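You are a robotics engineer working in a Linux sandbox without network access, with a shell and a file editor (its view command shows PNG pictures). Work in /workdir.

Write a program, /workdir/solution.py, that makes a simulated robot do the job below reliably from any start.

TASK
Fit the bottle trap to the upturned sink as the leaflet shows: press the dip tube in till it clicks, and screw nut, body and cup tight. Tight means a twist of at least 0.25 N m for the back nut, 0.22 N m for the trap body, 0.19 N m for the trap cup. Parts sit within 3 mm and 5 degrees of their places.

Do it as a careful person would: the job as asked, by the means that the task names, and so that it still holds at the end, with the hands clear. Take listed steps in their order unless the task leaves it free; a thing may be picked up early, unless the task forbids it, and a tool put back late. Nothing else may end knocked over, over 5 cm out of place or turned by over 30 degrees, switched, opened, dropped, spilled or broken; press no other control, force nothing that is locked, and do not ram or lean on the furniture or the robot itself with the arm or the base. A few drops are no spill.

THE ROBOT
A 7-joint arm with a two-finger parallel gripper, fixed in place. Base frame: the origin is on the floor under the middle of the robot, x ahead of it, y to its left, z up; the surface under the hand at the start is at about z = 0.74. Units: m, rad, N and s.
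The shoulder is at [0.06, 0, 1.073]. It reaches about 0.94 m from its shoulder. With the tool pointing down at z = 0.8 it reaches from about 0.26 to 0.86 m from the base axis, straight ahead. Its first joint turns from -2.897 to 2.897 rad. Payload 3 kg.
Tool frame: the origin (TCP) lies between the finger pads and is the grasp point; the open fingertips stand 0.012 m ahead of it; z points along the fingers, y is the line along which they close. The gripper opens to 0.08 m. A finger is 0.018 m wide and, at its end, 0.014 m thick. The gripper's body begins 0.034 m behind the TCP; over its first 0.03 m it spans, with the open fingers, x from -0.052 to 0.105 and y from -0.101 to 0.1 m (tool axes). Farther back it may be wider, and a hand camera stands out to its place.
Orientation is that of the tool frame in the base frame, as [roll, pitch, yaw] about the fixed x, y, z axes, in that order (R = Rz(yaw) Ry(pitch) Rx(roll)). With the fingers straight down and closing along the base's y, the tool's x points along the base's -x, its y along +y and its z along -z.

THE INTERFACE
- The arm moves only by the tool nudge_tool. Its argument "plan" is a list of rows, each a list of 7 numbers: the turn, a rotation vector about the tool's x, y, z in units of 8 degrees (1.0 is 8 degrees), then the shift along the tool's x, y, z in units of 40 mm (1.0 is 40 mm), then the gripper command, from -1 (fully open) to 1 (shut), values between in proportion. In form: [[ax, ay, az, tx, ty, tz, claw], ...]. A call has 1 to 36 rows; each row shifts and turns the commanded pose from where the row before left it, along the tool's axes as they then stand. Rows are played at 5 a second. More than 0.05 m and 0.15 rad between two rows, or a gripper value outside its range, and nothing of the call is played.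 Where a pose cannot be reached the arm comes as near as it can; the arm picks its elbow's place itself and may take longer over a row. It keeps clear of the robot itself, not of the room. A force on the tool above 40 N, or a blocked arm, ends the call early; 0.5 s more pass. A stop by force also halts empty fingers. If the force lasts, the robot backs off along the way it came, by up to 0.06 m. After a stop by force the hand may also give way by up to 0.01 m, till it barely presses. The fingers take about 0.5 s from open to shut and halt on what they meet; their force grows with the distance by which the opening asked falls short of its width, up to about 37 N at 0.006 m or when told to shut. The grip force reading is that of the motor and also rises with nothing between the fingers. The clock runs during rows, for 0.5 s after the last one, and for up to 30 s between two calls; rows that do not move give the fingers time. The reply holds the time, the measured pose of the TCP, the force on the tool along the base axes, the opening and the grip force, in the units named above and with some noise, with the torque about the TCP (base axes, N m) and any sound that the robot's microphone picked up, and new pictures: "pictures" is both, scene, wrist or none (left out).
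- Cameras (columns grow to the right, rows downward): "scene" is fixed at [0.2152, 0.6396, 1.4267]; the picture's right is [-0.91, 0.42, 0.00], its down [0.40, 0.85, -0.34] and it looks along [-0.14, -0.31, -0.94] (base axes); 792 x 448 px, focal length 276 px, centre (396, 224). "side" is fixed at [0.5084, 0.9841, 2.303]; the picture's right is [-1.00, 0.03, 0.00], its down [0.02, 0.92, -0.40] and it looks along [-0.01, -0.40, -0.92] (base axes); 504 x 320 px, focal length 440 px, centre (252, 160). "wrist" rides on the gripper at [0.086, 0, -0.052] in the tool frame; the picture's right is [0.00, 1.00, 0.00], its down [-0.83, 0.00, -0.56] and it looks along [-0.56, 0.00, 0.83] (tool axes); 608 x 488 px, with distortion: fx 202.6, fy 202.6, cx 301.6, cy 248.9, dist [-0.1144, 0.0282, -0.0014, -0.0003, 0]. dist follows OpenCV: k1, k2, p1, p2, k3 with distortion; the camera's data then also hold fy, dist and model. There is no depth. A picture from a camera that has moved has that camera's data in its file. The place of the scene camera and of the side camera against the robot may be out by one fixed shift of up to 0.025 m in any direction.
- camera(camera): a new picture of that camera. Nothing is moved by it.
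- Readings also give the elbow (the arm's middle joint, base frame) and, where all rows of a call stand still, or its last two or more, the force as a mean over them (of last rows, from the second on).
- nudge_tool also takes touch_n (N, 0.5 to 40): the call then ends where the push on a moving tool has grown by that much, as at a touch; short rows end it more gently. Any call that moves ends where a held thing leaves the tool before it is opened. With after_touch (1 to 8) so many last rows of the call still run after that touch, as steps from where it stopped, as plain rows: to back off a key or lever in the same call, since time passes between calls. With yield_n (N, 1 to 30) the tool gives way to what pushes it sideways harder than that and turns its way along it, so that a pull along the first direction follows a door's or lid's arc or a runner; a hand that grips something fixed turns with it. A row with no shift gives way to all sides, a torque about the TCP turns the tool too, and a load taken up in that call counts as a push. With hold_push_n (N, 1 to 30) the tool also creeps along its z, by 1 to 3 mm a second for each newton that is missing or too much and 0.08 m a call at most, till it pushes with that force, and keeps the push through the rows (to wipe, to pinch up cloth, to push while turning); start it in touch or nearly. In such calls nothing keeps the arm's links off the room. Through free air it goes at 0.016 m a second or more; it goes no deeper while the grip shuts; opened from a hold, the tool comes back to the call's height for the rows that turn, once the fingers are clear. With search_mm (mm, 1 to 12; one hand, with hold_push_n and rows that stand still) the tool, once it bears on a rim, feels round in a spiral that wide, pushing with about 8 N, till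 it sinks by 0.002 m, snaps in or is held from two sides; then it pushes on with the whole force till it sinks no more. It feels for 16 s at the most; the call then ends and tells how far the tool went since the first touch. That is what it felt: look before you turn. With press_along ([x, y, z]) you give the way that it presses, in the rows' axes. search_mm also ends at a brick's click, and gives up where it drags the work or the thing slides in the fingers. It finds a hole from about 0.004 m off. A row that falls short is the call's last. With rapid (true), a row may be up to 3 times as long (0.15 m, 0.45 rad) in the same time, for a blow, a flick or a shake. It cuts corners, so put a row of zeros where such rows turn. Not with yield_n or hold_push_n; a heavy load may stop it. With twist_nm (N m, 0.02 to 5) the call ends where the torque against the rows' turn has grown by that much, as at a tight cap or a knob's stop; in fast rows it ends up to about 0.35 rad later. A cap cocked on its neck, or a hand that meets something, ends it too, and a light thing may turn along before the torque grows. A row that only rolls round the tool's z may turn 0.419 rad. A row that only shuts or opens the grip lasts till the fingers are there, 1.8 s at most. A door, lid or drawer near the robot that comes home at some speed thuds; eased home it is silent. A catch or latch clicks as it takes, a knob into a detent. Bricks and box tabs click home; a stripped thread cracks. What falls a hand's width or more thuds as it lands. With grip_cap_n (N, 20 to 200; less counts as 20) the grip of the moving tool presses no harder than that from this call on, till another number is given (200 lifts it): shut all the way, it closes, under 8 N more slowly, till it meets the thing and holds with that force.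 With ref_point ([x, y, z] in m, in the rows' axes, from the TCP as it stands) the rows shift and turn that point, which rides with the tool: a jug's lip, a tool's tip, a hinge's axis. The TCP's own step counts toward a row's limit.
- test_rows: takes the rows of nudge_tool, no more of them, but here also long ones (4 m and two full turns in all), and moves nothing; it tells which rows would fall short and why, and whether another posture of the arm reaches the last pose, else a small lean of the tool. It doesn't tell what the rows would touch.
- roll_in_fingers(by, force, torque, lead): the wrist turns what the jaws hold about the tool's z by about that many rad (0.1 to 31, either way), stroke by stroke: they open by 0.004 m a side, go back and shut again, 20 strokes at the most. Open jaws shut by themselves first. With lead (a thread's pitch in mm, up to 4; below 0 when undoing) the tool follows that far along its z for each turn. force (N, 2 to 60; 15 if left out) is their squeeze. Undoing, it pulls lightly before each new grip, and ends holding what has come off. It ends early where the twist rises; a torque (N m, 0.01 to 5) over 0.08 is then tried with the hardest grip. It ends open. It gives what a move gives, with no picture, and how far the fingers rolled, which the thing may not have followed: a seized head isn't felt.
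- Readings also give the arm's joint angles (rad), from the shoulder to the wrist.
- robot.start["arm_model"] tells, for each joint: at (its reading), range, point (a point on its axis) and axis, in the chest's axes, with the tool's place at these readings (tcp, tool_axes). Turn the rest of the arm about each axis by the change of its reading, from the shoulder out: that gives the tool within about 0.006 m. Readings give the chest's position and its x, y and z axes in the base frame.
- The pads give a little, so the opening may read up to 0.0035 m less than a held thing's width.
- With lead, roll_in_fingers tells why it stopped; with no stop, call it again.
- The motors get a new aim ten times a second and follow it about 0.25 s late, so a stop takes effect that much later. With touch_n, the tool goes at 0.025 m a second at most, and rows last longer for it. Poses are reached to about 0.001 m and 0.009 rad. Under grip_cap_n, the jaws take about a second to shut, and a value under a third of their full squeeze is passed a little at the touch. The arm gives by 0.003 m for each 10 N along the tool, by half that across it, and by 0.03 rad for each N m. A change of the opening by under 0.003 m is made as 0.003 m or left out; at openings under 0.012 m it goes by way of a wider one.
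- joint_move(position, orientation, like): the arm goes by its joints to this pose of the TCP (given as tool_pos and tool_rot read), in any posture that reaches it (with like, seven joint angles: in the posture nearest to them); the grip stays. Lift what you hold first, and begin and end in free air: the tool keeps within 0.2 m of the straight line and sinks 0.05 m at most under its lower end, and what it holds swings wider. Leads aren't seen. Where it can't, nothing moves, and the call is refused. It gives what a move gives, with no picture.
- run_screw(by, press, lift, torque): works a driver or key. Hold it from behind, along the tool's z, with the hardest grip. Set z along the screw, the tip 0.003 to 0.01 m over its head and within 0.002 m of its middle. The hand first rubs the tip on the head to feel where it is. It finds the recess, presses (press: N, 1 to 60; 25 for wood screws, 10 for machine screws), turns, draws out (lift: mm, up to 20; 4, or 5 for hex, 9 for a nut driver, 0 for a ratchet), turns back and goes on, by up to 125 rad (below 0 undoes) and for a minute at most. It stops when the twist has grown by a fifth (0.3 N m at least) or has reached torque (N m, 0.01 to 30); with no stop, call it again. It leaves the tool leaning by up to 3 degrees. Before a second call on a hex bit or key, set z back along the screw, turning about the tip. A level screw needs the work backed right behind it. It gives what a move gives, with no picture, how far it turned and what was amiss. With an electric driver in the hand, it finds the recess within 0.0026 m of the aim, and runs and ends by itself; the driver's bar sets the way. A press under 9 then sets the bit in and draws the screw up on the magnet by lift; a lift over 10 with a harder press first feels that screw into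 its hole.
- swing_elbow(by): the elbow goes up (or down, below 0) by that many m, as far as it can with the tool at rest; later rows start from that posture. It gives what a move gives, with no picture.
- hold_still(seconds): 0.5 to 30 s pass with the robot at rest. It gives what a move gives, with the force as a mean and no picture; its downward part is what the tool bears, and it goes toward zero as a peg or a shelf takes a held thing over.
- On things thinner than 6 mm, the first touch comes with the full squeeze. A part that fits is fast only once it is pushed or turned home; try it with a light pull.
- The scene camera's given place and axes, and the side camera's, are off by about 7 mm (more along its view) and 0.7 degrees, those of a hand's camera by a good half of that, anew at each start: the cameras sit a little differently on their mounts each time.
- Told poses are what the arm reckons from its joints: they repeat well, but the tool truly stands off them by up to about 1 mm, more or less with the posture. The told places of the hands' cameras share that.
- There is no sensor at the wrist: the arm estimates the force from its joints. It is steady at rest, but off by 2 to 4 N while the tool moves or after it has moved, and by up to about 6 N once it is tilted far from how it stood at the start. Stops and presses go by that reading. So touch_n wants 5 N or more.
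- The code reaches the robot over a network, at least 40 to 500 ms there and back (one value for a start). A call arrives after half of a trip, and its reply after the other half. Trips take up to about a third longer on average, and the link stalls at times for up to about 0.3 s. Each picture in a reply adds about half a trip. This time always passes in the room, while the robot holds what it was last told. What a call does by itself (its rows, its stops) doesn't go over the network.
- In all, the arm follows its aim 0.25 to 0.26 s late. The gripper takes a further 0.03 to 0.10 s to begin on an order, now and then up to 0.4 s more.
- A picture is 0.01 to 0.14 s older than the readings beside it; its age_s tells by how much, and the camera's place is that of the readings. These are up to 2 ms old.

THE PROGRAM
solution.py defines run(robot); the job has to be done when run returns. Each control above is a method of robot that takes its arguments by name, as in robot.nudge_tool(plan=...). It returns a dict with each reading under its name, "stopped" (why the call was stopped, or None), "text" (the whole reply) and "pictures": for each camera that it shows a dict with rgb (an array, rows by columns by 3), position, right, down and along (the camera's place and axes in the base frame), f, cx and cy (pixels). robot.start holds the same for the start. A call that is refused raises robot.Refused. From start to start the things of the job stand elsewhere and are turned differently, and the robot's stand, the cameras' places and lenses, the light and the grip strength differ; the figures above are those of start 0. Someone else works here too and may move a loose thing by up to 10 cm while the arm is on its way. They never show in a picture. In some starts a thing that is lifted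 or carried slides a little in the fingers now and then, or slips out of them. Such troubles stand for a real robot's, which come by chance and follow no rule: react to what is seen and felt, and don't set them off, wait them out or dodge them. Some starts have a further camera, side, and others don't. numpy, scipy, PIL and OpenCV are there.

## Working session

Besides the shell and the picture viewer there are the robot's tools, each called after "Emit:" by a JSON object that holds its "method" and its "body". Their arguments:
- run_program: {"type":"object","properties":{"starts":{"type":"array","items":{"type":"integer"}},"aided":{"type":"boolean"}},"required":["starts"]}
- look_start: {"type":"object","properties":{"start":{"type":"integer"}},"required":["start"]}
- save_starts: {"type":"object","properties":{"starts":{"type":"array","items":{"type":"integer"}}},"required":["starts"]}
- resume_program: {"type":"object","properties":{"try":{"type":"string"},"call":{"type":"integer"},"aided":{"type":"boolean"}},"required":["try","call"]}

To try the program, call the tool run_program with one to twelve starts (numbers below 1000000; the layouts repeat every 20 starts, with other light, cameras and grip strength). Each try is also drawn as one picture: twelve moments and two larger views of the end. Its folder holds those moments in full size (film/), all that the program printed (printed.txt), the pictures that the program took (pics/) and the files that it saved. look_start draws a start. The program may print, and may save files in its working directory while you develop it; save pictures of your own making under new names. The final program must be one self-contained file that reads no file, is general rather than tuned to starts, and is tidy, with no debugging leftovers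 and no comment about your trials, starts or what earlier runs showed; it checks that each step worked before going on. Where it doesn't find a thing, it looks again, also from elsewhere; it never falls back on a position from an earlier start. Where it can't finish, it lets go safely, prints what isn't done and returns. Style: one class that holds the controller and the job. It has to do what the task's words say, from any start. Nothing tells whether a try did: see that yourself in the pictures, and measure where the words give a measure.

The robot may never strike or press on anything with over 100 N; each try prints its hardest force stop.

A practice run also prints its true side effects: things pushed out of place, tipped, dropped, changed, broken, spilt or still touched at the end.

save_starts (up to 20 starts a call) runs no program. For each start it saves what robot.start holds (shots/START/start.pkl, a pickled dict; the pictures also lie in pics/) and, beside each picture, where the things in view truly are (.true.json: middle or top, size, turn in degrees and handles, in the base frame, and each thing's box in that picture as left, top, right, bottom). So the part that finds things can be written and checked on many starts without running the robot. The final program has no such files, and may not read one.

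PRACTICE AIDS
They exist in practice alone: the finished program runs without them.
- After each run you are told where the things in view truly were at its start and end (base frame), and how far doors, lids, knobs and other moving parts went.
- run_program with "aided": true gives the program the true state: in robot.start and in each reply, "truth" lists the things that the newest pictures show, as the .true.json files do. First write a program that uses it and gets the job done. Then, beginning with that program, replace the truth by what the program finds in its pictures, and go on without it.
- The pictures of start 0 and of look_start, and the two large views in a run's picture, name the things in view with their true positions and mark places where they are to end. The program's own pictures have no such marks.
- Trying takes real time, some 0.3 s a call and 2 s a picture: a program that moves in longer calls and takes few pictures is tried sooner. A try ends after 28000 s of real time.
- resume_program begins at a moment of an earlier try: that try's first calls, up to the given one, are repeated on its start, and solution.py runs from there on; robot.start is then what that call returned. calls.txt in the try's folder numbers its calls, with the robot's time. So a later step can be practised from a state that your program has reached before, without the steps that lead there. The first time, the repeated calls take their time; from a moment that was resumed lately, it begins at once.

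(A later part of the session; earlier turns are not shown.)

```bash
cd /workdir; sed -n '/> install nut/,$p' runs/030_start13/log.txt | cut -c1-250 | sed -n 60,215p
```

```text
[155 232s]        . nudge 2  p [439.9 226.4 898.4] F [ 0.   0.4 -0.4] tz -0.05 op 50.6 j7 -2.47 joints allow a turn about the tool's z of: [4.538, -1.047] 
[156 233s]        . nudge 1 {'pictures': 'wrist'} p [439.8 226.6 898.5] F [ 0.1  0.4 -0.3] tz -0.03 op 50.6 j7 -2.47  
[156 233s]        < check_load view = None nut at [442.  227.  890.1] tilt 0.2 err [2.  1.  0.1] true tilt 0 load [-0.2  0.  15.4] axis [  -2.2    0.  -100. ] (0s)
[156 233s]        < track_sink [view] = True sink at [439.5 226.6 806.9] tilt 0.0 err [-1.5  0.6 -0.1] true tilt 0 (0s)
[157 234s]        . nudge 2  p [439.6 226.7 898.3] F [0.  0.1 1. ] tz -0.06 op 50.6 j7 -2.46 joints allow a turn about the tool's z of: [4.538, -1.047] 
[158 235s]        . nudge 2  p [440.9 226.5 898.2] F [-0.4 -0.2  0.7] tz -0.10 op 50.6 j7 -2.46 joints allow a turn about the tool's z of: [4.538, -1.047] 
[159 236s]        . nudge 2  p [439.5 226.8 898.1] F [-0.6  0.   0. ] tz -0.07 op 50.6 j7 -2.46 joints allow a turn about the tool's z of: [4.538, -1.047] 
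[160 237s]        . nudge 2  p [439.7 226.9 898.9] F [-0.4  0.2  0.1] tz -0.06 op 50.6 j7 -2.46 joints allow a turn about the tool's z of: [4.538, -1.047] 
[160 237s]      < hover = arr  (32s)
[161 238s]      . nudge 2  p [439.5 225.7 892.2] F [-0.8  0.3 -0.2] tz 0.02 op 50.6 j7 -2.47 joints allow a turn about the tool's z of: [4.538, -1.047] 
[162 239s]      . nudge 2  p [440.8 226.8 891.2] F [-0.5  0.4 -0.6] tz -0.11 op 50.6 j7 -2.46 joints allow a turn about the tool's z of: [4.538, -1.047] 
[163 240s]      . nudge 2  p [439.7 226.9 892.1] F [-1.3  0.7 -0.6] tz -0.11 op 50.6 j7 -2.46 joints allow a turn about the tool's z of: [4.538, -1.047] 
[164 241s]      . nudge 2  p [439.8 226.1 892.3] F [-1.   0.8 -0.7] tz -0.08 op 50.6 j7 -2.47 joints allow a turn about the tool's z of: [4.538, -1.047] 
[165 245s]        . nudge 34 {'touch_n': 6} p [440.3 226.9 873.4] F [0.2 0.6 1. ] tz -0.07 op 50.6 j7 -2.47 joints allow a turn about the tool's z of: [4.538, -1.222] | stopped in row 21: the force on the tool changed by as much as was asked; the com
[165 245s]      < lower 103.000 = 118.036  (5s)
[166 246s]      . nudge 1  p [440.1 226.9 876.1] F [ 2.9  1.8 -0.6] tz -0.11 op 50.6 j7 -2.47 joints allow a turn about the tool's z of: [4.538, -1.047] 
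[167 247s]      . nudge 2  p [440.1 226.9 875.8] F [-1.   0.8 -1.5] tz -0.11 op 50.6 j7 -2.48 joints allow a turn about the tool's z of: [4.538, -1.047] 
[168 248s]      . nudge 2  p [441.1 225.6 876.9] F [-0.7  1.8 -0.8] tz -0.05 op 50.6 j7 -2.48 joints allow a turn about the tool's z of: [4.538, -1.047] 
[169 249s]      . nudge 2  p [441.  226.7 875.6] F [ 0.1  0.4 -0.2] tz -0.03 op 50.6 j7 -2.48 joints allow a turn about the tool's z of: [4.538, -1.047] 
[170 250s]      . nudge 2  p [441.  226.7 875.6] F [ 0.1  0.5 -0.2] tz -0.04 op 50.6 j7 -2.48 joints allow a turn about the tool's z of: [4.538, -1.047] 
[171 254s]        . nudge 18 {'touch_n': 6} p [440.9 226.4 862.1] F [-0.2  0.   0.8] tz 0.08 op 50.6 j7 -2.48 joints allow a turn about the tool's z of: [4.538, -1.222] | stopped in row 16: the force on the tool changed by as much as was asked; the c
[171 254s]      < lower 103.000 = 106.741  (3s)
[171 254s]    < set_on = None  (47s)
[171 254s]    > screw nut
[172 261s]      . nudge 35 {'hold_push_n': 14, 'twist_nm': 0.38} p [441.9 225.7 860.1] F [ 1.9 -1.9  9.5] tz 0.02 op 50.6 j7 1.66 joints allow a turn about the tool's z of: [0.524, -5.411] 
[173 262s]      . nudge 1  p [441.8 225.7 860.2] F [ 2.2 -2.5  0.5] tz 0.08 op 50.6 j7 1.66 joints allow a turn about the tool's z of: [0.349, -5.411] 
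[173 262s]      > regrip nut
[174 264s]        . nudge 1  p [441.8 225.7 860.1] F [-1.   0.5  1.4] tz 0.09 op 69.4 j7 1.66 mean force: [-0.52, 0.67, 1.28] | joints allow a turn about the tool's z of: [0.349, -5.411] 
[175 266s]        . nudge 11  p [440.7 226.6 859.1] F [0.5 1.4 1.2] tz -0.05 op 69.4 j7 -2.45 joints allow a turn about the tool's z of: [4.538, -1.222] 
[176 267s]        . nudge 2  p [439.  226.6 859.5] F [-0.2  0.4  0.6] tz -0.01 op 69.4 j7 -2.42 joints allow a turn about the tool's z of: [4.538, -1.222] 
[177 268s]        . nudge 2  p [440.1 226.5 859.6] F [-0.3  0.2  0.4] tz -0.02 op 69.4 j7 -2.42 joints allow a turn about the tool's z of: [4.538, -1.222] 
[178 269s]        . nudge 2  p [439.  226.5 859.6] F [-1.   0.8  0.2] tz -0.09 op 69.4 j7 -2.42 joints allow a turn about the tool's z of: [4.538, -1.222] 
[179 270s]        . nudge 2  p [439.7 226.4 859.4] F [-1.4  1.   0.1] tz -0.03 op 69.4 j7 -2.42 joints allow a turn about the tool's z of: [4.538, -1.222] 
[180 272s]        . nudge 1  p [439.5 226.5 860.3] F [-1.4 -2.3  1.5] tz -0.11 op 50.6 j7 -2.41 mean force: [-1.62, -0.81, 1.3] | joints allow a turn about the tool's z of: [4.538, -1.222] 
[180 272s]      < regrip = None  (6s)
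[181 282s]      . nudge 35 {'hold_push_n': 14, 'twist_nm': 0.38} p [441.3 225.1 858.6] F [-0.2 -8.6 13.1] tz 0.01 op 50.6 j7 1.68 joints allow a turn about the tool's z of: [0.349, -5.411] 
[182 282s]      . nudge 1  p [441.3 225.1 858.7] F [ 2.7 -6.5  3.5] tz 0.04 op 50.6 j7 1.68 joints allow a turn about the tool's z of: [0.349, -5.411] 
[182 282s]      > regrip nut
[183 284s]        . nudge 1  p [441.2 225.1 858.6] F [-0.8  0.1  0.2] tz 0.00 op 69.4 j7 1.68 mean force: [-0.75, 0.0, 0.27] | joints allow a turn about the tool's z of: [0.349, -5.411] 
[184 286s]        . nudge 11  p [440.  226.6 857.2] F [-0.3  0.6  0.3] tz -0.15 op 69.4 j7 -2.44 joints allow a turn about the tool's z of: [4.538, -1.222] 
[185 287s]        . nudge 2  p [439.1 226.8 858.2] F [0.1 0.3 0.3] tz -0.17 op 69.4 j7 -2.43 joints allow a turn about the tool's z of: [4.538, -1.222] 
[186 288s]        . nudge 2  p [439.2 226.7 858.1] F [0.  0.3 0.4] tz -0.16 op 69.4 j7 -2.43 joints allow a turn about the tool's z of: [4.538, -1.222] 
[187 289s]        . nudge 2  p [440.2 226.6 858.3] F [-0.1  0.5  0.7] tz -0.09 op 69.4 j7 -2.43 joints allow a turn about the tool's z of: [4.538, -1.222] 
[188 290s]        . nudge 2  p [438.9 226.6 858.3] F [0.1 0.7 0.6] tz -0.15 op 69.4 j7 -2.43 joints allow a turn about the tool's z of: [4.538, -1.222] 
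[189 292s]        . nudge 1  p [438.9 226.6 857.4] F [-0.9  1.9  1. ] tz -0.13 op 55.0 j7 -2.42 mean force: [-0.62, 1.29, 1.12] | joints allow a turn about the tool's z of: [4.538, -1.222] 
[189 292s]      < regrip = None  (6s)
[190 302s]      . nudge 35 {'hold_push_n': 14, 'twist_nm': 0.38} p [440.8 225.8 851.5] F [ 0.3 -6.3 14.6] tz 0.06 op 55.0 j7 1.67 joints allow a turn about the tool's z of: [0.524, -6.109] 
[191 302s]      . nudge 1  p [440.8 225.8 851.5] F [ 5.1 -1.9  2.6] tz 0.07 op 55.0 j7 1.67 joints allow a turn about the tool's z of: [0.349, -5.411] 
[191 302s]      > regrip nut
[192 304s]        . nudge 1  p [440.7 225.8 851.4] F [-0.1 -0.2  0.9] tz 0.07 op 69.1 j7 1.67 mean force: [0.03, -0.24, 1.0] | joints allow a turn about the tool's z of: [0.349, -5.411] 
[193 306s]        . nudge 11  p [439.  226.7 850.3] F [-0.1  0.5  1.1] tz -0.03 op 69.1 j7 -2.41 joints allow a turn about the tool's z of: [4.538, -1.222] 
[194 307s]        . nudge 2  p [440.  226.7 852.5] F [0.5 0.5 0.9] tz -0.18 op 69.1 j7 -2.42 joints allow a turn about the tool's z of: [4.538, -1.222] 
[195 308s]        . nudge 2  p [439.  226.7 851.4] F [0.4 0.7 0.5] tz -0.01 op 69.1 j7 -2.42 joints allow a turn about the tool's z of: [4.538, -1.222] 
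[196 309s]        . nudge 2  p [440.1 226.6 852.6] F [-0.1  0.3 -0.1] tz 0.01 op 69.1 j7 -2.42 joints allow a turn about the tool's z of: [4.538, -1.222] 
[197 310s]        . nudge 2  p [439.  226.8 852.4] F [ 0.3 -0.3  0.1] tz -0.02 op 69.1 j7 -2.42 joints allow a turn about the tool's z of: [4.538, -1.222] 
[198 312s]        . nudge 1  p [439.  226.6 852.4] F [ 0.3 -0.5  0.3] tz -0.06 op 55.0 j7 -2.42 mean force: [0.21, -0.6, 0.54] | joints allow a turn about the tool's z of: [4.538, -1.222] 
[198 312s]      < regrip = None  (6s)
[199 319s]      . nudge 35 {'hold_push_n': 14, 'twist_nm': 0.38} p [441.3 225.1 849.6] F [-1.5 -6.4 15.4] tz 0.05 op 55.0 j7 1.65 joints allow a turn about the tool's z of: [0.524, -6.109] 
[200 320s]      . nudge 1  p [441.3 225.1 849.6] F [ 1.7 -4.3  6.3] tz 0.03 op 55.0 j7 1.65 joints allow a turn about the tool's z of: [0.524, -6.109] 
[200 320s]      > regrip nut
[201 321s]        . nudge 1  p [441.3 225.  849.5] F [-1.5 -0.5  1.5] tz -0.03 op 69.1 j7 1.65 mean force: [-1.43, -0.31, 1.46] | joints allow a turn about the tool's z of: [0.524, -5.411] 
[202 324s]        . nudge 11  p [439.  226.1 847.4] F [ 0.2  0.4 -0.2] tz -0.02 op 69.1 j7 -2.41 joints allow a turn about the tool's z of: [4.712, -1.92] 
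[203 325s]        . nudge 2  p [439.9 226.6 852.1] F [-0.3  0.9  1.2] tz -0.11 op 69.1 j7 -2.41 joints allow a turn about the tool's z of: [4.538, -1.222] 
[204 326s]        . nudge 2  p [439.8 226.6 851.9] F [-0.2  1.   1.2] tz -0.12 op 69.1 j7 -2.41 joints allow a turn about the tool's z of: [4.538, -1.222] 
[205 327s]        . nudge 2  p [438.6 226.8 851.8] F [0.1 0.8 0.8] tz -0.14 op 69.1 j7 -2.41 joints allow a turn about the tool's z of: [4.538, -1.222] 
[206 328s]        . nudge 2  p [439.6 226.7 852.9] F [0.  0.6 1. ] tz -0.08 op 69.1 j7 -2.42 joints allow a turn about the tool's z of: [4.538, -1.222] 
[207 329s]        . nudge 1  p [439.5 226.5 852.9] F [-0.1  0.7  1.1] tz -0.09 op 54.7 j7 -2.42 mean force: [-0.03, 0.48, 0.96] | joints allow a turn about the tool's z of: [4.538, -1.222] 
[207 329s]      < regrip = None  (6s)
[208 339s]      . nudge 35 {'hold_push_n': 14, 'twist_nm': 0.38} p [441.4 225.6 849.4] F [0.9 0.9 1.1] tz 0.03 op 55.0 j7 1.45 joints allow a turn about the tool's z of: [0.698, -5.236] | stopped in row 35: the torque grew by the amount asked; the co
[209 339s]      . nudge 1  p [441.4 225.6 849.4] F [1.6 1.8 0.3] tz 0.05 op 55.0 j7 1.45 mean force: [0.25, 0.76, 1.44] | joints allow a turn about the tool's z of: [0.698, -5.236] 
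[209 339s]      > tighten nut
[210 341s]        . nudge 4 {'hold_push_n': 18} p [441.4 225.6 849.4] F [-5.6 -2.  18.1] tz 0.04 op 55.0 j7 1.47 mean force: [-5.57, -1.98, 18.04] | joints allow a turn about the tool's z of: [0.698, -5.934] 
[211 342s]        . nudge 4 {'hold_push_n': 18} p [441.4 225.6 849.3] F [-4.8 -1.8 17.4] tz 0.00 op 55.0 j7 1.51 mean force: [-4.71, -1.83, 17.54] | joints allow a turn about the tool's z of: [0.698, -5.934] 
[212 343s]        . nudge 4 {'hold_push_n': 18} p [441.4 225.5 849.2] F [-5.5 -2.1 18.5] tz -0.04 op 54.7 j7 1.54 mean force: [-5.3, -1.93, 18.05] | joints allow a turn about the tool's z of: [0.524, -5.934] 
[213 345s]        . nudge 4 {'hold_push_n': 18} p [441.5 225.5 849.2] F [-5.8 -2.4 18.7] tz 0.03 op 54.7 j7 1.56 mean force: [-5.62, -2.18, 18.84] | joints allow a turn about the tool's z of: [0.524, -5.934] 
[214 346s]        . nudge 4 {'hold_push_n': 18} p [441.5 225.5 849.2] F [-5.  -2.9 18.3] tz 0.02 op 54.7 j7 1.59 mean force: [-4.5, -2.42, 17.91] | joints allow a turn about the tool's z of: [0.524, -5.934] 
[215 348s]        . nudge 4 {'hold_push_n': 18} p [441.5 225.4 849.1] F [-5.9 -3.5 18.9] tz 0.08 op 54.7 j7 1.62 mean force: [-4.72, -2.95, 17.65] | joints allow a turn about the tool's z of: [0.524, -6.109] 
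[216 349s]        . nudge 4 {'hold_push_n': 18} p [441.4 225.4 849.1] F [-5.8 -2.5 19.4] tz 0.07 op 54.7 j7 1.64 mean force: [-4.59, -1.99, 17.59] | joints allow a turn about the tool's z of: [0.524, -6.109] 
[217 350s]        . nudge 1  p [441.4 225.4 849.1] F [-2.5 -1.1  7.6] tz 0.14 op 54.7 j7 1.66 joints allow a turn about the tool's z of: [0.524, -6.109] 
[217 350s]      < tighten = False  (16s)
[217 350s]      > regrip nut
[218 351s]        . nudge 1  p [441.3 225.4 849. ] F [-0.6  0.9  0. ] tz 0.02 op 68.8 j7 1.66 mean force: [-0.4, 0.82, 0.1] | joints allow a turn about the tool's z of: [0.524, -6.109] 
[219 354s]        . nudge 11  p [441.  225.1 846.8] F [-0.5 -0.4  1.4] tz 0.05 op 68.8 j7 -2.41 joints allow a turn about the tool's z of: [4.712, -1.92] 
[220 355s]        . nudge 2  p [439.7 227.2 852.5] F [-0.9  0.4  0.8] tz -0.27 op 68.8 j7 -2.42 joints allow a turn about the tool's z of: [4.538, -1.222] 
[221 356s]        . nudge 2  p [439.7 227.2 852.3] F [-0.8  0.5  0.7] tz -0.27 op 68.8 j7 -2.42 joints allow a turn about the tool's z of: [4.712, -1.222] 
[222 356s]        . nudge 2  p [439.3 226.3 851.2] F [-0.2  1.2  0.6] tz -0.16 op 68.8 j7 -2.42 joints allow a turn about the tool's z of: [4.712, -1.222] 
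[223 358s]        . nudge 2  p [439.2 226.3 852.3] F [-0.7  0.2  0.4] tz -0.14 op 68.8 j7 -2.43 joints allow a turn about the tool's z of: [4.538, -1.222] 
[224 359s]        . nudge 1  p [439.3 226.4 852.3] F [-0.6  0.   0.3] tz -0.15 op 54.7 j7 -2.42 mean force: [-0.65, 0.1, 0.33] | joints allow a turn about the tool's z of: [4.538, -1.222] 
[224 359s]      < regrip = None  (7s)
[225 365s]      . nudge 35 {'hold_push_n': 14, 'twist_nm': 0.38} p [441.  227.1 849.2] F [-0.6  0.8  1.6] tz 0.03 op 54.4 j7 -0.76 joints allow a turn about the tool's z of: [2.967, -3.665] | stopped in row 17: the torque grew by the amount asked; th
[226 366s]      . nudge 1  p [441.  227.1 849.2] F [-0.5  0.1  1. ] tz 0.03 op 54.4 j7 -0.76 mean force: [-0.55, 0.23, 1.12] | joints allow a turn about the tool's z of: [2.967, -3.665] 
[226 366s]      > tighten nut
[227 367s]        . nudge 4 {'hold_push_n': 18} p [441.  227.1 849.1] F [-5.7 -2.5 17.7] tz -0.01 op 54.4 j7 -0.73 mean force: [-5.79, -2.5, 17.64] | joints allow a turn about the tool's z of: [2.967, -3.665] 
[228 368s]        . nudge 4 {'hold_push_n': 18} p [441.1 227.2 849. ] F [-6.1 -3.6 18.3] tz 0.04 op 54.4 j7 -0.70 mean force: [-6.22, -3.55, 18.34] | joints allow a turn about the tool's z of: [2.967, -3.665] 
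[229 370s]        . nudge 4 {'hold_push_n': 18} p [441.1 227.2 849. ] F [-4.9 -4.2 19.6] tz 0.01 op 54.4 j7 -0.67 mean force: [-4.28, -4.04, 18.42] | joints allow a turn about the tool's z of: [2.793, -3.665] 
[230 371s]        . nudge 4 {'hold_push_n': 18} p [441.2 227.1 849. ] F [-4.6 -3.4 18.7] tz 0.05 op 54.4 j7 -0.64 mean force: [-4.53, -3.46, 18.26] | joints allow a turn about the tool's z of: [2.793, -3.665] 
[231 372s]        . nudge 4 {'hold_push_n': 18} p [441.2 227.1 848.9] F [-3.4 -3.6 16.3] tz -0.02 op 54.4 j7 -0.62 mean force: [-4.43, -3.94, 18.16] | joints allow a turn about the tool's z of: [2.793, -3.665] 
[232 374s]        . nudge 4 {'hold_push_n': 18} p [441.2 227.1 848.9] F [-4.1 -4.7 18.8] tz 0.00 op 54.4 j7 -0.60 mean force: [-3.84, -4.68, 18.3] | joints allow a turn about the tool's z of: [2.793, -3.84] 
[233 375s]        . nudge 4 {'hold_push_n': 18} p [441.3 227.1 848.9] F [-4.  -4.  16.5] tz 0.14 op 54.4 j7 -0.56 mean force: [-4.07, -4.34, 17.13] | joints allow a turn about the tool's z of: [2.793, -3.84] 
[234 376s]        . nudge 1  p [441.3 227.1 848.9] F [-0.8 -1.2  3.7] tz 0.07 op 54.4 j7 -0.56 joints allow a turn about the tool's z of: [2.793, -3.84] 
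[234 376s]      < tighten = False  (17s)
[234 376s]      > regrip nut
[235 377s]        . nudge 1  p [441.2 227.1 848.8] F [-0.4  0.5  1.2] tz -0.03 op 69.4 j7 -0.56 mean force: [-0.24, 0.1, 1.2] | joints allow a turn about the tool's z of: [2.793, -3.84] 
[236 379s]        . nudge 6  p [441.5 227.6 847.9] F [-0.4  1.1  0.6] tz -0.11 op 69.4 j7 -2.57 joints allow a turn about the tool's z of: [4.887, -1.745] 
[237 380s]        . nudge 2  p [439.5 225.9 851.9] F [ 0.1  0.2 -0.5] tz -0.14 op 69.4 j7 -2.58 joints allow a turn about the tool's z of: [4.712, -1.745] 
[238 381s]        . nudge 2  p [438.6 227.1 851.8] F [ 0.9 -0.1  0. ] tz -0.12 op 69.4 j7 -2.57 joints allow a turn about the tool's z of: [4.712, -1.745] 
[239 382s]        . nudge 2  p [440.3 225.9 852. ] F [ 0.4 -0.7 -0.1] tz -0.14 op 69.4 j7 -2.58 joints allow a turn about the tool's z of: [4.712, -1.745] 
[240 382s]        . nudge 2  p [439.3 227.1 851.9] F [ 0.  -0.4  0. ] tz -0.10 op 69.4 j7 -2.57 joints allow a turn about the tool's z of: [4.712, -1.745] 
[241 384s]        . nudge 1  p [439.4 226.7 852. ] F [ 0.1 -0.4  1. ] tz -0.13 op 54.4 j7 -2.58 mean force: [-0.2, -0.72, 0.79] | joints allow a turn about the tool's z of: [4.712, -1.745] 
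[241 384s]      < regrip = None  (6s)
[242 389s]      . nudge 35 {'hold_push_n': 14, 'twist_nm': 0.38} p [441.3 227.  850.7] F [-1.7  0.3  1.4] tz -0.47 op 54.7 j7 -0.09 joints allow a turn about the tool's z of: [2.269, -3.665] | stopped in row 24: the torque grew by the amount asked; t
[243 390s]      . nudge 1  p [441.2 226.9 850.7] F [-2.2 -1.1  1.9] tz -0.44 op 54.7 j7 -0.09 mean force: [-1.8, -0.38, 1.18] | joints allow a turn about the tool's z of: [2.269, -3.665] 
[243 390s]      > tighten nut
[244 391s]        . nudge 4 {'hold_push_n': 18} p [441.7 227.6 849.5] F [-6.5 -3.5 18.3] tz -0.11 op 54.7 j7 -0.07 mean force: [-6.42, -3.12, 16.57] | joints allow a turn about the tool's z of: [2.269, -4.363] 
[245 393s]        . nudge 4 {'hold_push_n': 18} p [442.1 227.8 849.4] F [-5.7 -2.8 18. ] tz 0.11 op 54.4 j7 -0.05 mean force: [-5.75, -2.8, 18.05] | joints allow a turn about the tool's z of: [2.269, -4.363] 
[246 394s]        . nudge 4 {'hold_push_n': 18} p [442.2 227.8 849.3] F [-7.  -4.  19.1] tz 0.23 op 54.4 j7 -0.03 mean force: [-6.73, -4.11, 18.35] | joints allow a turn about the tool's z of: [2.269, -4.363] 
[247 395s]        . nudge 4 {'hold_push_n': 18} p [442.1 228.3 849.4] F [-4.1  0.3  2.5] tz -0.12 op 54.7 j7 -0.01 mean force: [-5.62, -3.65, 20.93] | joints allow a turn about the tool's z of: [2.094, -4.363] | stops so far: 1, the hardest at 79 N |
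[247 395s]      < tighten = RAISED RuntimeError('stopped in row 3: the force on the tool passed its limit at 79 N (the readings are from after the stop); the commanded pose is now the measured one')  (13s)
[247 395s]    < screw = RAISED RuntimeError('stopped in row 3: the force on the tool passed its limit at 79 N (the readings are from after the stop); the commanded pose is now the measured one')  (183s)
[247 395s]    > let_go
[248 396s]      . nudge 1  p [442.1 228.4 849.4] F [-0.2  0.5  0.5] tz -0.11 op 68.8 j7 -0.01 mean force: [-0.14, 0.5, 0.6] | joints allow a turn about the tool's z of: [2.094, -4.363] | stops so far: 1, the hardest at 79 N 
[249 398s]      . nudge 6  p [442.6 228.3 888.9] F [-0.1 -1.   0.2] tz -0.15 op 68.8 j7 -0.04 joints allow a turn about the tool's z of: [2.094, -3.491] | stops so far: 1, the hardest at 79 N 
[249 398s]    < let_go = None  (3s)
[249 398s]    > inspect nut
[249 398s]      > seen_on_stack nut
[250 399s]        . nudge 2  p [442.4 228.4 919.4] F [-0.4  1.3  0.1] tz -0.17 op 68.8 j7 -0.05 joints allow a turn about the tool's z of: [2.094, -3.491] | stops so far: 1, the hardest at 79 N 
[251 401s]        . joint 0  p [436.8 223.3 960. ] F [0.5 0.3 1.1] tz -0.17 op 68.8 j7 -0.88 stops so far: 1, the hardest at 79 N 
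[252 402s]        . nudge 2  p [435.5 222.4 959.1] F [ 0.7 -0.2  1.4] tz 0.01 op 68.8 j7 -0.86 joints allow a turn about the tool's z of: [3.491, -3.665] | stops so far: 1, the hardest at 79 N 
[253 403s]        . nudge 1 {'pictures': 'wrist'} p [435.5 222.4 959.1] F [ 0.6 -0.2  1.4] tz 0.00 op 68.8 j7 -0.86  
[254 406s]        . joint 0  p [434.9 229.1 959.2] F [-0.1  0.1  0.6] tz -0.10 op 68.8 j7 1.00 stops so far: 1, the hardest at 79 N 
[255 407s]        . nudge 2  p [436.  229.  959.2] F [0.6 0.5 1.1] tz -0.11 op 68.8 j7 0.99 joints allow a turn about the tool's z of: [1.92, -5.236] | stops so far: 1, the hardest at 79 N 
[256 408s]        . nudge 1 {'pictures': 'wrist'} p [435.9 229.  959.2] F [0.5 0.3 1.1] tz -0.11 op 68.8 j7 0.99  
[256 408s]        < track_sink [view,view] = True sink at [442.3 227.7 806.9] tilt 0.0 err [ 1.3  0.7 -0.1] true tilt 0 (0s)
[256 408s]      < seen_on_stack = True nut at [442.2 227.6 845. ] tilt 1.7 err [1.2 0.6 1. ] true tilt 0 sink at [442.3 227.7 806.9] tilt 0.0 err [ 1.3  0.7 -0.1] true tilt 0 (10s)
[256 408s]    < inspect = True  (10s)
[256 408s]    > screw nut
[256 408s]      > regrip nut
[256 408s]        > stand_over 144 0.069 3.075
[257 413s]          . nudge 1  p [435.9 229.  959.2] F [0.6 0.4 1.2] tz -0.09 op 68.8 j7 0.99 mean force: [0.53, 0.4, 1.17] | joints allow a turn about the tool's z of: [1.92, -5.236] | stops so far: 1, the hardest at 79 N 
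[258 418s]          . joint 0  p [442.  227.7 926.4] F [0.2 0.6 0.2] tz 0.02 op 68.8 j7 -2.54 stops so far: 1, the hardest at 79 N 
[259 419s]          . nudge 3  p [442.4 227.2 895.7] F [0.1 0.8 2.1] tz 0.11 op 68.8 j7 -2.53 joints allow a turn about the tool's z of: [4.538, -1.047] | stops so far: 1, the hardest at 79 N 
[260 420s]          . nudge 1 {'pictures': 'wrist'} p [442.4 227.2 895.8] F [0.1 0.9 2.1] tz 0.12 op 68.8 j7 -2.53  
[260 420s]          < track_sink [view] = True sink at [442.4 227.6 806.9] tilt 0.0 err [ 1.4  0.6 -0.1] true tilt 0 (0s)
[261 421s]          . nudge 2  p [442.7 228.2 895.6] F [-0.2  0.4  1.6] tz 0.09 op 68.8 j7 -2.54 joints allow a turn about the tool's z of: [4.538, -1.047] | stops so far: 1, the hardest at 79 N 
[262 422s]          . nudge 2  p [442.6 227.  896.8] F [0.  0.4 1. ] tz 0.02 op 68.8 j7 -2.54 joints allow a turn about the tool's z of: [4.538, -1.047] | stops so far: 1, the hardest at 79 N 
[263 423s]          . nudge 2  p [442.5 228.3 895.5] F [-0.1  0.2  0.5] tz -0.02 op 68.8 j7 -2.54 joints allow a turn about the tool's z of: [4.538, -1.047] | stops so far: 1, the hardest at 79 N 
[264 424s]          . nudge 2  p [442.3 227.3 895.6] F [-0.4  0.3  0.4] tz 0.03 op 68.8 j7 -2.54 joints allow a turn about the tool's z of: [4.538, -1.047] | stops so far: 1, the hardest at 79 N 
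[264 424s]        < stand_over = None  (8s)
[265 425s]        . nudge 1  p [442.4 227.3 895.6] F [-0.4  0.4  0.4] tz 0.01 op 68.8 j7 -2.54 mean force: [-0.38, 0.41, 0.38] | joints allow a turn about the tool's z of: [4.538, -1.047] | stops so far: 1, the hardest at 79 N 
[266 425s]        . nudge 1  p [442.2 227.4 895.7] F [-1.1 -0.3  0.4] tz 0.06 op 68.8 j7 -2.33 joints allow a turn about the tool's z of: [4.363, -1.222] | stops so far: 1, the hardest at 79 N 
[267 429s]        . nudge 15 {'touch_n': 8} p [442.1 227.2 854. ] F [-0.7  0.   1. ] tz 0.09 op 68.8 j7 -2.36 joints allow a turn about the tool's z of: [5.236, -1.222] | stops so far: 1, the hardest at 79 N 
[268 430s]        . nudge 2  p [442.3 227.1 853. ] F [ 0.3 -0.2  0.6] tz 0.09 op 68.8 j7 -2.37 joints allow a turn about the tool's z of: [5.061, -1.222] | stops so far: 1, the hardest at 79 N 
[269 431s]        . nudge 2  p [442.4 228.3 853.1] F [-0.1  0.   0.8] tz 0.07 op 68.8 j7 -2.37 joints allow a turn about the tool's z of: [5.061, -1.222] | stops so far: 1, the hardest at 79 N 
[270 432s]        . nudge 2  p [442.2 227.3 852.9] F [0.1 0.7 0.8] tz 0.08 op 68.8 j7 -2.37 joints allow a turn about the tool's z of: [5.061, -1.222] | stops so far: 1, the hardest at 79 N 
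[271 433s]        . nudge 2  p [442.2 227.3 852.9] F [0.2 0.8 0.8] tz 0.08 op 68.8 j7 -2.37 joints allow a turn about the tool's z of: [5.061, -1.222] | stops so far: 1, the hardest at 79 N 
[272 434s]        . nudge 1  p [442.3 227.6 852.9] F [-0.8  0.4  1.4] tz -0.14 op 50.6 j7 -2.37 mean force: [-0.2, 0.43, 0.59] | joints allow a turn about the tool's z of: [5.061, -1.222] | stops so far: 1, the hardest at 79 N 
```

```bash
cd /workdir; cat src/30_pictures.py src/40_finding.py
```

```text
    # ------------------------------------------------------------------ pictures

    @staticmethod
    def camera_pose(picture):
        return pose(picture['position'], Rotation.from_matrix(
            np.column_stack([picture['right'], picture['down'], picture['along']])).as_matrix())

    def develop(self, picture):
        """A wrist picture as lightness and two tints (the grey palm being neutral), with the run of its edges."""
        level = picture['rgb'].astype(np.float32) + 12
        split = np.array([[1 / 3, 1, 0], [1 / 3, -1, -1], [1 / 3, 0, 1]], np.float32)
        tint, plain = np.log(level) @ split, level @ split
        smooth = np.dstack([cv2.GaussianBlur(plain[..., 0], (0, 0), 0.6), 1.5 * cv2.GaussianBlur(plain[..., 1:], (0, 0), 1.0)])
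        around = cv2.GaussianBlur(plain[..., 0], (0, 0), 10)[..., None]
        du, dv = (cv2.Scharr(smooth, -1, i, 1 - i) / 32 / around for i in (1, 0))
        power = (du * du + dv * dv).sum(-1)
        floor = max(6 * float(np.median(power)), 1e-4)
        grain = np.dstack([(du * du - dv * dv).sum(-1), 2 * (du * dv).sum(-1)]) / (power + floor)[..., None]
        palm = np.median(tint[-40:, 150:-150].reshape(-1, 3), 0)
        tint -= [np.median(tint[:-130, :, 0]), palm[1], palm[2]]
        return SimpleNamespace(tool=self.camera_pose(picture) @ np.linalg.inv(self.told_mount),
                               opening=self.reading['opening'], tint=cv2.GaussianBlur(tint, (0, 0), 0.9),
                               slopes=np.dstack([du, dv]), floor=np.sqrt(floor),
                               warmth=(level[..., 0] - level[..., 2]), grain=grain, haze=cv2.GaussianBlur(grain, (0, 0), 1.5),
                               lens={key: picture[key] for key in ('f', 'fy', 'cx', 'cy', 'dist')})

    def project(self, view, points):
        p = local(view.tool @ self.mount, points)
        depth = np.maximum(p[..., 2], 1e-3)
        x, y = np.clip(p[..., 0] / depth, -9, 9), np.clip(p[..., 1] / depth, -9, 9)
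        k1, k2, p1, p2, k3 = view.lens['dist']
        r2 = x * x + y * y
        gain = 1 + r2 * (k1 + r2 * (k2 + r2 * k3))
        return np.stack([view.lens['cx'] + view.lens['f'] * (x * gain + 2 * p1 * x * y + p2 * (r2 + 2 * x * x)),
                         view.lens['cy'] + view.lens['fy'] * (y * gain + p1 * (r2 + 2 * y * y) + 2 * p2 * x * y)], -1)

    def in_sight(self, view, points):
        """Which points lie within the picture and are not behind the palm or a finger."""
        uv = self.project(view, points)
        seen = (uv > 6).all(-1) & (uv < np.array(view.tint.shape[1::-1]) - 7).all(-1)
        p, eye = local(view.tool, points), self.mount[:3, 3]
        for x in (11 * MM, 0, -11 * MM):
            share = (eye[0] - x) / np.maximum(eye[0] - p[..., 0], 1e-6)
            hit = eye + (p - eye) * share[..., None]
            out, z = np.abs(hit[..., 1]) - view.opening / 2, hit[..., 2]
            finger = (z < 14 * MM) & (out > -1.5 * MM) & (out < np.interp(z, (-0.018, 0), (0.028, 0.016)))
            seen &= ~((share < 1) & (finger | (z < -26 * MM)))
        return seen

    def gap(self, points, names, within=np.inf, floor=TABLE):
        """The distance of points from the table and from the named things, exact up to `within`."""
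        gap = points[..., 2] - floor
        for name in names:
            shape, p = self.shapes[name], local(self.things[name], points)
            near = np.linalg.norm(p - shape.centre, axis=-1) < shape.radius + within
            if near.any():
                gap[near] = np.minimum(gap[near], shape.distance(p[near]))
        return gap

    def others(self, *names):
        return [name for name in self.things if name not in names]

    def unhidden(self, view, points, hiders):
        """Which points are not behind the named things."""
        if not hiders:
            return np.ones(len(points), bool)
        sight = unit((view.tool @ self.mount)[:3, 3] - points)
        return self.gap(points[:, None] + sight[:, None] * np.arange(2, 100, 3)[:, None] * MM, hiders, 0).min(1) > 0

    def contour(self, view, name, T, hiders=()):
        """The visible outline and creases of a thing at pose T.

        Returns points, tangents, whether each is outline, and how many there would be with nothing in the way.
        """
        shape, eye = self.shapes[name], (view.tool @ self.mount)[:3, 3]
        edges = shape.edges
        sight = unit(local(T, eye) - edges[:, 0])
        first, second = (edges[:, 2] * sight).sum(1), (edges[:, 3] * sight).sum(1)
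        outline = first * second < 0
        keep = outline | ((first > 0) & (second > 0) & ((edges[:, 2] * edges[:, 3]).sum(1) < 0.6))
        edges, sight, outline = edges[keep], sight[keep], outline[keep]
        reach = np.linspace(0.05, 1, 28) ** 1.7 * min(2 * shape.radius, 0.12)
        rays = (edges[:, 0] + 0.3 * MM * (edges[:, 2] + edges[:, 3]))[:, None] + sight[:, None] * reach[:, None]
        points = place(T, edges[:, 0])
        clear = shape.distance(rays).min(1) > -0.1 * MM
        keep = clear & self.in_sight(view, points) & self.unhidden(view, points, hiders)
        return points[keep], edges[keep, 1] @ T[:3, :3].T, outline[keep], clear.sum()

    def trace(self, view, points, tangents):
        """Where contour points fall in a picture, and the contour's normals there."""
        uv = self.project(view, points)
        along = unit(self.project(view, points + 0.1 * MM * tangents) - uv)
        return uv, along[..., ::-1] * [1, -1]

    def agreement(self, grain, uv, normals):
        """From -1 to 1 for each contour point: how well an edge of the picture runs along it."""
        value = sample(grain, uv)
        return (value[..., 0] * (normals[..., 0] ** 2 - normals[..., 1] ** 2)
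                + value[..., 1] * 2 * normals[..., 0] * normals[..., 1])

    def score(self, name, T, views, hiders=(), showing=0.75):
        """The mean agreement of a thing's contour with the pictures, less where under a given share of it shows."""
        total = seen = whole = 0
        for view in views:
            points, tangents, _, count = self.contour(view, name, T, hiders)
            seen, whole = seen + len(points), whole + count
            if len(points):
                total += self.agreement(view.grain, *self.trace(view, points, tangents)).sum()
        return total / max(seen, showing * whole, 30)

    def edge_offsets(self, view, points, tangents, spread):
        """Seeks the picture's edge across each contour point.

        Returns the way (px per m) in which the point moves across its contour, the edge's offset (px) and a weight.
        """
        uv, normals = self.trace(view, points, tangents)
        across = unit(np.cross(points - (view.tool @ self.mount)[:3, 3], tangents))
        gain = ((self.project(view, points + 0.1 * MM * across) - uv) * normals).sum(1) / (0.1 * MM)
        steps = np.arange(-np.ceil(4 * spread) - 1, np.ceil(4 * spread) + 2) / 2
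        line = uv[:, None] + normals[:, None] * steps[:, None]
        du, dv = sample(view.slopes[..., :3], line), sample(view.slopes[..., 3:], line)
        nu, nv = normals[:, 0, None, None], normals[:, 1, None, None]
        slope = np.linalg.norm(du * nu + dv * nv, axis=-1)
        clean = np.maximum(slope ** 2 - ((du * nv - dv * nu) ** 2).sum(-1), 0)
        left, mid, right = slope[:, :-2], slope[:, 1:-1], slope[:, 2:]
        strength = clean[:, 1:-1] / (mid ** 2 + 2 * view.floor ** 2) * ((mid >= left) & (mid > right))
        rows, best = np.arange(len(uv)), np.argmax(strength * np.sqrt(mid) * np.exp(-0.5 * (steps[1:-1] / spread) ** 2), 1)
        left, mid, right = left[rows, best], mid[rows, best], right[rows, best]
        offset = steps[1:-1][best] + np.clip(0.25 * (right - left) / (2 * mid - left - right + 1e-9), -0.25, 0.25)
        return across * gain[:, None], offset, strength[rows, best]

    def fit(self, name, T, views, leeway, hiders=(), spreads=(4, 3, 2, 1.5, 1, 1), calibrate=False):
        """Draws a thing's pose onto the pictures' edges. leeway: how far it may shift and turn along x, y, z."""
        start, centre = T, self.shapes[name].centre
        prior = 1 / np.r_[leeway, [5 * MM] * 3, [0.4 * DEG] * 3][:12 if calibrate else 6]
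        for spread in spreads:
            pivot, rows, offsets, weights = place(T, centre), [], [], []
            for view in views:
                points, tangents, outline, _ = self.contour(view, name, T, hiders)
                if len(points):
                    way, offset, weight = self.edge_offsets(view, points, tangents, spread)
                    eye = view.tool @ self.mount
                    rows.append(np.hstack([way, np.cross(points - pivot, way), -way @ eye[:3, :3],
                                           -np.cross(points - eye[:3, 3], way) @ eye[:3, :3]])[:, :len(prior)])
                    offsets.append(offset)
                    weights.append(weight * np.where(outline, 1, 0.6))
            if not rows:
                break
            rows, offsets, weights = np.concatenate(rows), np.concatenate(offsets), np.concatenate(weights)
            drift = np.linalg.inv(self.told_mount) @ self.mount
            moved = np.r_[pivot - place(start, centre), turn_of(T[:3, :3] @ start[:3, :3].T),
                          drift[:3, 3], turn_of(drift[:3, :3])][:len(prior)]
            step = np.zeros(len(prior))
            for scale in (1.5, 1, 0.7, 0.5, 0.5):
                w = weights / (1 + ((offsets - rows @ step) / (scale * spread)) ** 2) ** 2
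                step = np.linalg.solve((rows.T * w) @ rows + np.diag(prior ** 2), (rows.T * w) @ offsets - prior ** 2 * moved)
            R = turn(step[3:6]) @ T[:3, :3]
            T = pose(pivot + step[:3] - R @ centre, R)
            if calibrate:
                self.mount = self.mount @ pose(step[6:9], turn(step[9:]))
        return T


    # ------------------------------------------------------------------ finding things

    def chart(self, views, centre, half, height):
        """The pictures' tints laid onto a level plane around a centre, known things left out."""
        line = np.arange(-half, half, 3 * MM)
        cells = np.stack(np.broadcast_arrays(centre[0] + line, centre[1] + line[:, None], height), -1)
        total, count = np.zeros(cells.shape, np.float32), np.zeros(cells.shape[:2], np.float32)
        for view in views:
            free = np.ones(view.tint.shape[:2], np.float32)
            for name in self.others(*BOARDS):
                skin = place(self.things[name], self.shapes[name].skin[::3])
                skin = skin[local(view.tool @ self.mount, skin)[:, 2] > 0.02]
                if len(skin):
                    outline = np.clip(self.project(view, skin), -300, 900).astype(np.int32)
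                    cv2.fillConvexPoly(free, cv2.convexHull(outline), 0)
            uv = self.project(view, cells)
            weight = sample(free, uv) * self.in_sight(view, cells)
            weight /= (np.linalg.norm(cells - (view.tool @ self.mount)[:3, 3], axis=-1) / 0.3) ** 6
            total += sample(view.tint, uv) * weight[..., None]
            count += weight
        return cells, total / np.maximum(count, 1e-9)[..., None], count > 1e-9

    @staticmethod
    def likeness(name, tint):
        usual, spread, _ = LOOKS[name]
        return np.exp(-0.5 * (((tint - usual) / spread) ** 2).sum(-1))

    def patches(self, name, views, centre, half):
        """Places that have the colour of a thing, the likeliest first."""
        height = TABLE + 134 * MM if name == 'sink' else BOARD + min(self.shapes[name].centre[2], 20 * MM)
        cells, tint, seen = self.chart(views, centre, half, height)
        grey = np.clip(tint[..., 0] * 60 + 128, 0, 255).astype(np.uint8)
        tint[..., 0] -= (cv2.medianBlur(grey, 51) - 128.0) / 60 * (name != 'sink')
        like, size = self.likeness(name, tint) * seen, LOOKS[name][2] / 3
        like = ndimage.gaussian_filter(like, 0.8 * size) - 0.7 * ndimage.gaussian_filter(like, 2.2 * size)
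        peaks = (like == ndimage.maximum_filter(like, 15)) & (like > 0.02)
        return cells[peaks][np.argsort(-like[peaks])]

    @staticmethod
    def attitudes(name):
        """The ways in which a part may be turned at rest, in groups."""
        def spun(R, count, span=2 * np.pi):
            return [turn(Z * span * k / count) @ R for k in range(count)]

        def leaning(ways, angle):
            return ways + [turn(heading(k * np.pi / 4) * angle * DEG) @ R for k in range(8) for R in ways]

        upright, flipped, lying = np.eye(3), turn(np.pi * X), turn(np.pi / 2 * X)
        if name == 'nut':
            return [leaning(spun(R, 3, np.pi / 3), 20) for R in (upright, flipped)]
        if name == 'gasket':
            return [leaning([R], 22) for R in (upright, flipped)]
        if name == 'body':
            return [spun(lying, 30) + spun(lying.T, 30), spun(upright, 18) + spun(flipped, 12)]
        if name == 'tube':
            return [spun(lying, 24, np.pi) + [upright]]
        if name == 'cup':
            return [[upright], [flipped], spun(lying, 18)]
        return [leaning([upright], 15)]

    def resting(self, name, R, spot):
        """The pose of a thing that is turned by R and has been let down onto the boards or the table at a spot."""
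        shape = self.shapes[name]
        T = pose(spot * [1, 1, 0] - R @ shape.centre * [1, 1, 0], R)
        skin = place(T, shape.skin[::3])
        support = np.full(len(skin), TABLE)
        for board in set(BOARDS) & set(self.things):
            over = (np.abs(local(self.things[board], skin)[:, :2]) < (0.128, 0.143)).all(1)
            support[over] = BOARD if name in PARTS else TABLE
        return shifted(T, Z * (support - skin[:, 2]).max())

    def sweep(self, name, views, guesses, shifts, hiders=()):
        """Tries each guessed pose at all shifts and returns them at their best places, the best first."""
        found = []
        for T in guesses:
            total = np.zeros(len(shifts))
            for view in views:
                points, tangents, _, count = self.contour(view, name, T, hiders)
                some = np.linspace(0, len(points) - 1, min(len(points), 70)).astype(int)
                if len(points) > max(0.12 * count, 10):
                    _, normals = self.trace(view, points[some], tangents[some])
                    total += self.agreement(view.haze, self.project(view, points[some] + shifts[:, None]), normals).mean(1)
            found.append((total.max(), shifted(T, shifts[total.argmax()])))
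        return [T for _, T in sorted(found, key=lambda item: -item[0])]

    def colour_share(self, name, T, views, hiders=()):
        """How much of a part's visible skin has the part's tint."""
        shape, shares = self.shapes[name], [0.0]
        skin = shape.skin[::max(len(shape.skin) // 300, 1)]
        for view in views:
            sight = unit(local(T, (view.tool @ self.mount)[:3, 3]) - skin)
            rays = skin[:, None] + sight[:, None] * np.geomspace(1.5 * MM, 2 * shape.radius, 16)[:, None]
            points = place(T, skin[shape.distance(rays).min(1) > 0.5 * MM])
            points = points[self.in_sight(view, points) & self.unhidden(view, points, hiders)]
            if len(points) > 10:
                off = (sample(view.tint, self.project(view, points)) - LOOKS[name][0]) / LOOKS[name][1]
                shares.append(np.mean(np.linalg.norm(off * [0.5, 1, 1], axis=1) < 2))
        return max(shares)

    def merit(self, name, T, views, showing=0.75):
        """How well a part at pose T explains the pictures, by edges and colour, and fits among the other things."""
        others = self.others(name, self.held)
        sunk = -self.gap(place(T, self.shapes[name].skin[::5]), others, 0).min()
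        unusual = name in ('nut', 'gasket', 'cup') and T[2, 2] < 0
        return (self.score(name, T, views, others, showing) * min(self.colour_share(name, T, views, others) / 0.6, 1)
                * np.interp(sunk, (4 * MM, 12 * MM), (1, 0.3)) * (0.9 if unusual else 1))

    def match(self, name, views, spot, half):
        """The best pose of a loose part near a spot, with its merit."""
        guesses = [self.things[name]] if name in self.things else []
        for group in self.attitudes(name):
            guesses += self.sweep(name, views, [self.resting(name, R, spot) for R in group], level_grid(half, 3 * MM))[:3]
        poses = [self.fit(name, T, views, [6 * MM] * 3 + [0.2] * 3, self.others(name, *BOARDS)) for T in guesses]
        return max(((self.merit(name, T, views), T) for T in poses), key=lambda item: item[0])

    def candidates(self, name, views, centre, half):
        """Poses that a loose part may have anywhere in a region, with their merits, the best first."""
        found = []
        for spot in self.patches(name, views, centre, half)[:12 if name == 'tube' else 5]:
            found.append(self.match(name, views, spot, 36 * MM if name in ('body', 'tube') else 18 * MM))
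            if found[-1][0] > SURE[name] + 0.22:
                break
        return sorted(found, key=lambda item: -item[0])

    def seek(self, name, views, centre, half):
        return next(iter(self.candidates(name, views, centre, half)), (0, None))

    def spot_sink(self, view):
        """The sink's best pose in one picture of the table, found by its dark bore, with its score."""
        best = (0, None)
        for spot in self.patches('sink', [view], view.tool[:3, 3], 0.6)[:8]:
            T = self.sweep('sink', [view], [pose([*spot[:2], TABLE])], level_grid(15 * MM, 3 * MM))[0]
            T = self.fit('sink', T, [view], SLIDING)
            best = max(best, (self.score('sink', T, [view]), T), key=lambda item: item[0])
        return best

    def spot_furniture(self, views):
        """Finds the boards on both sides of the sink and the leaflet behind it."""
        sink = self.things['sink'][:3, 3]
        row = bearing(sink) - np.pi / 2
        for name, sides in (('ring board', (np.pi, 0)), ('peg board', (0, np.pi)), ('leaflet', (np.pi / 2,))):
            guesses = [pose(sink + 0.33 * heading(row + side), turn(Z * (row + yaw)))
                       for side in sides for yaw in np.arange(-36, 37, 4) * DEG]
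            poses = [self.fit(name, T, views, SWIVELLING, ['sink'])
                     for T in self.sweep(name, views, guesses, level_grid(0.16, 8 * MM))[:6]]
            poses = [T for T in poses if all(np.linalg.norm((T - other)[:3, 3]) > 0.2 for other in self.things.values())]
            self.things[name] = max(poses, key=lambda T: self.score(name, T, views, ['sink']))
```

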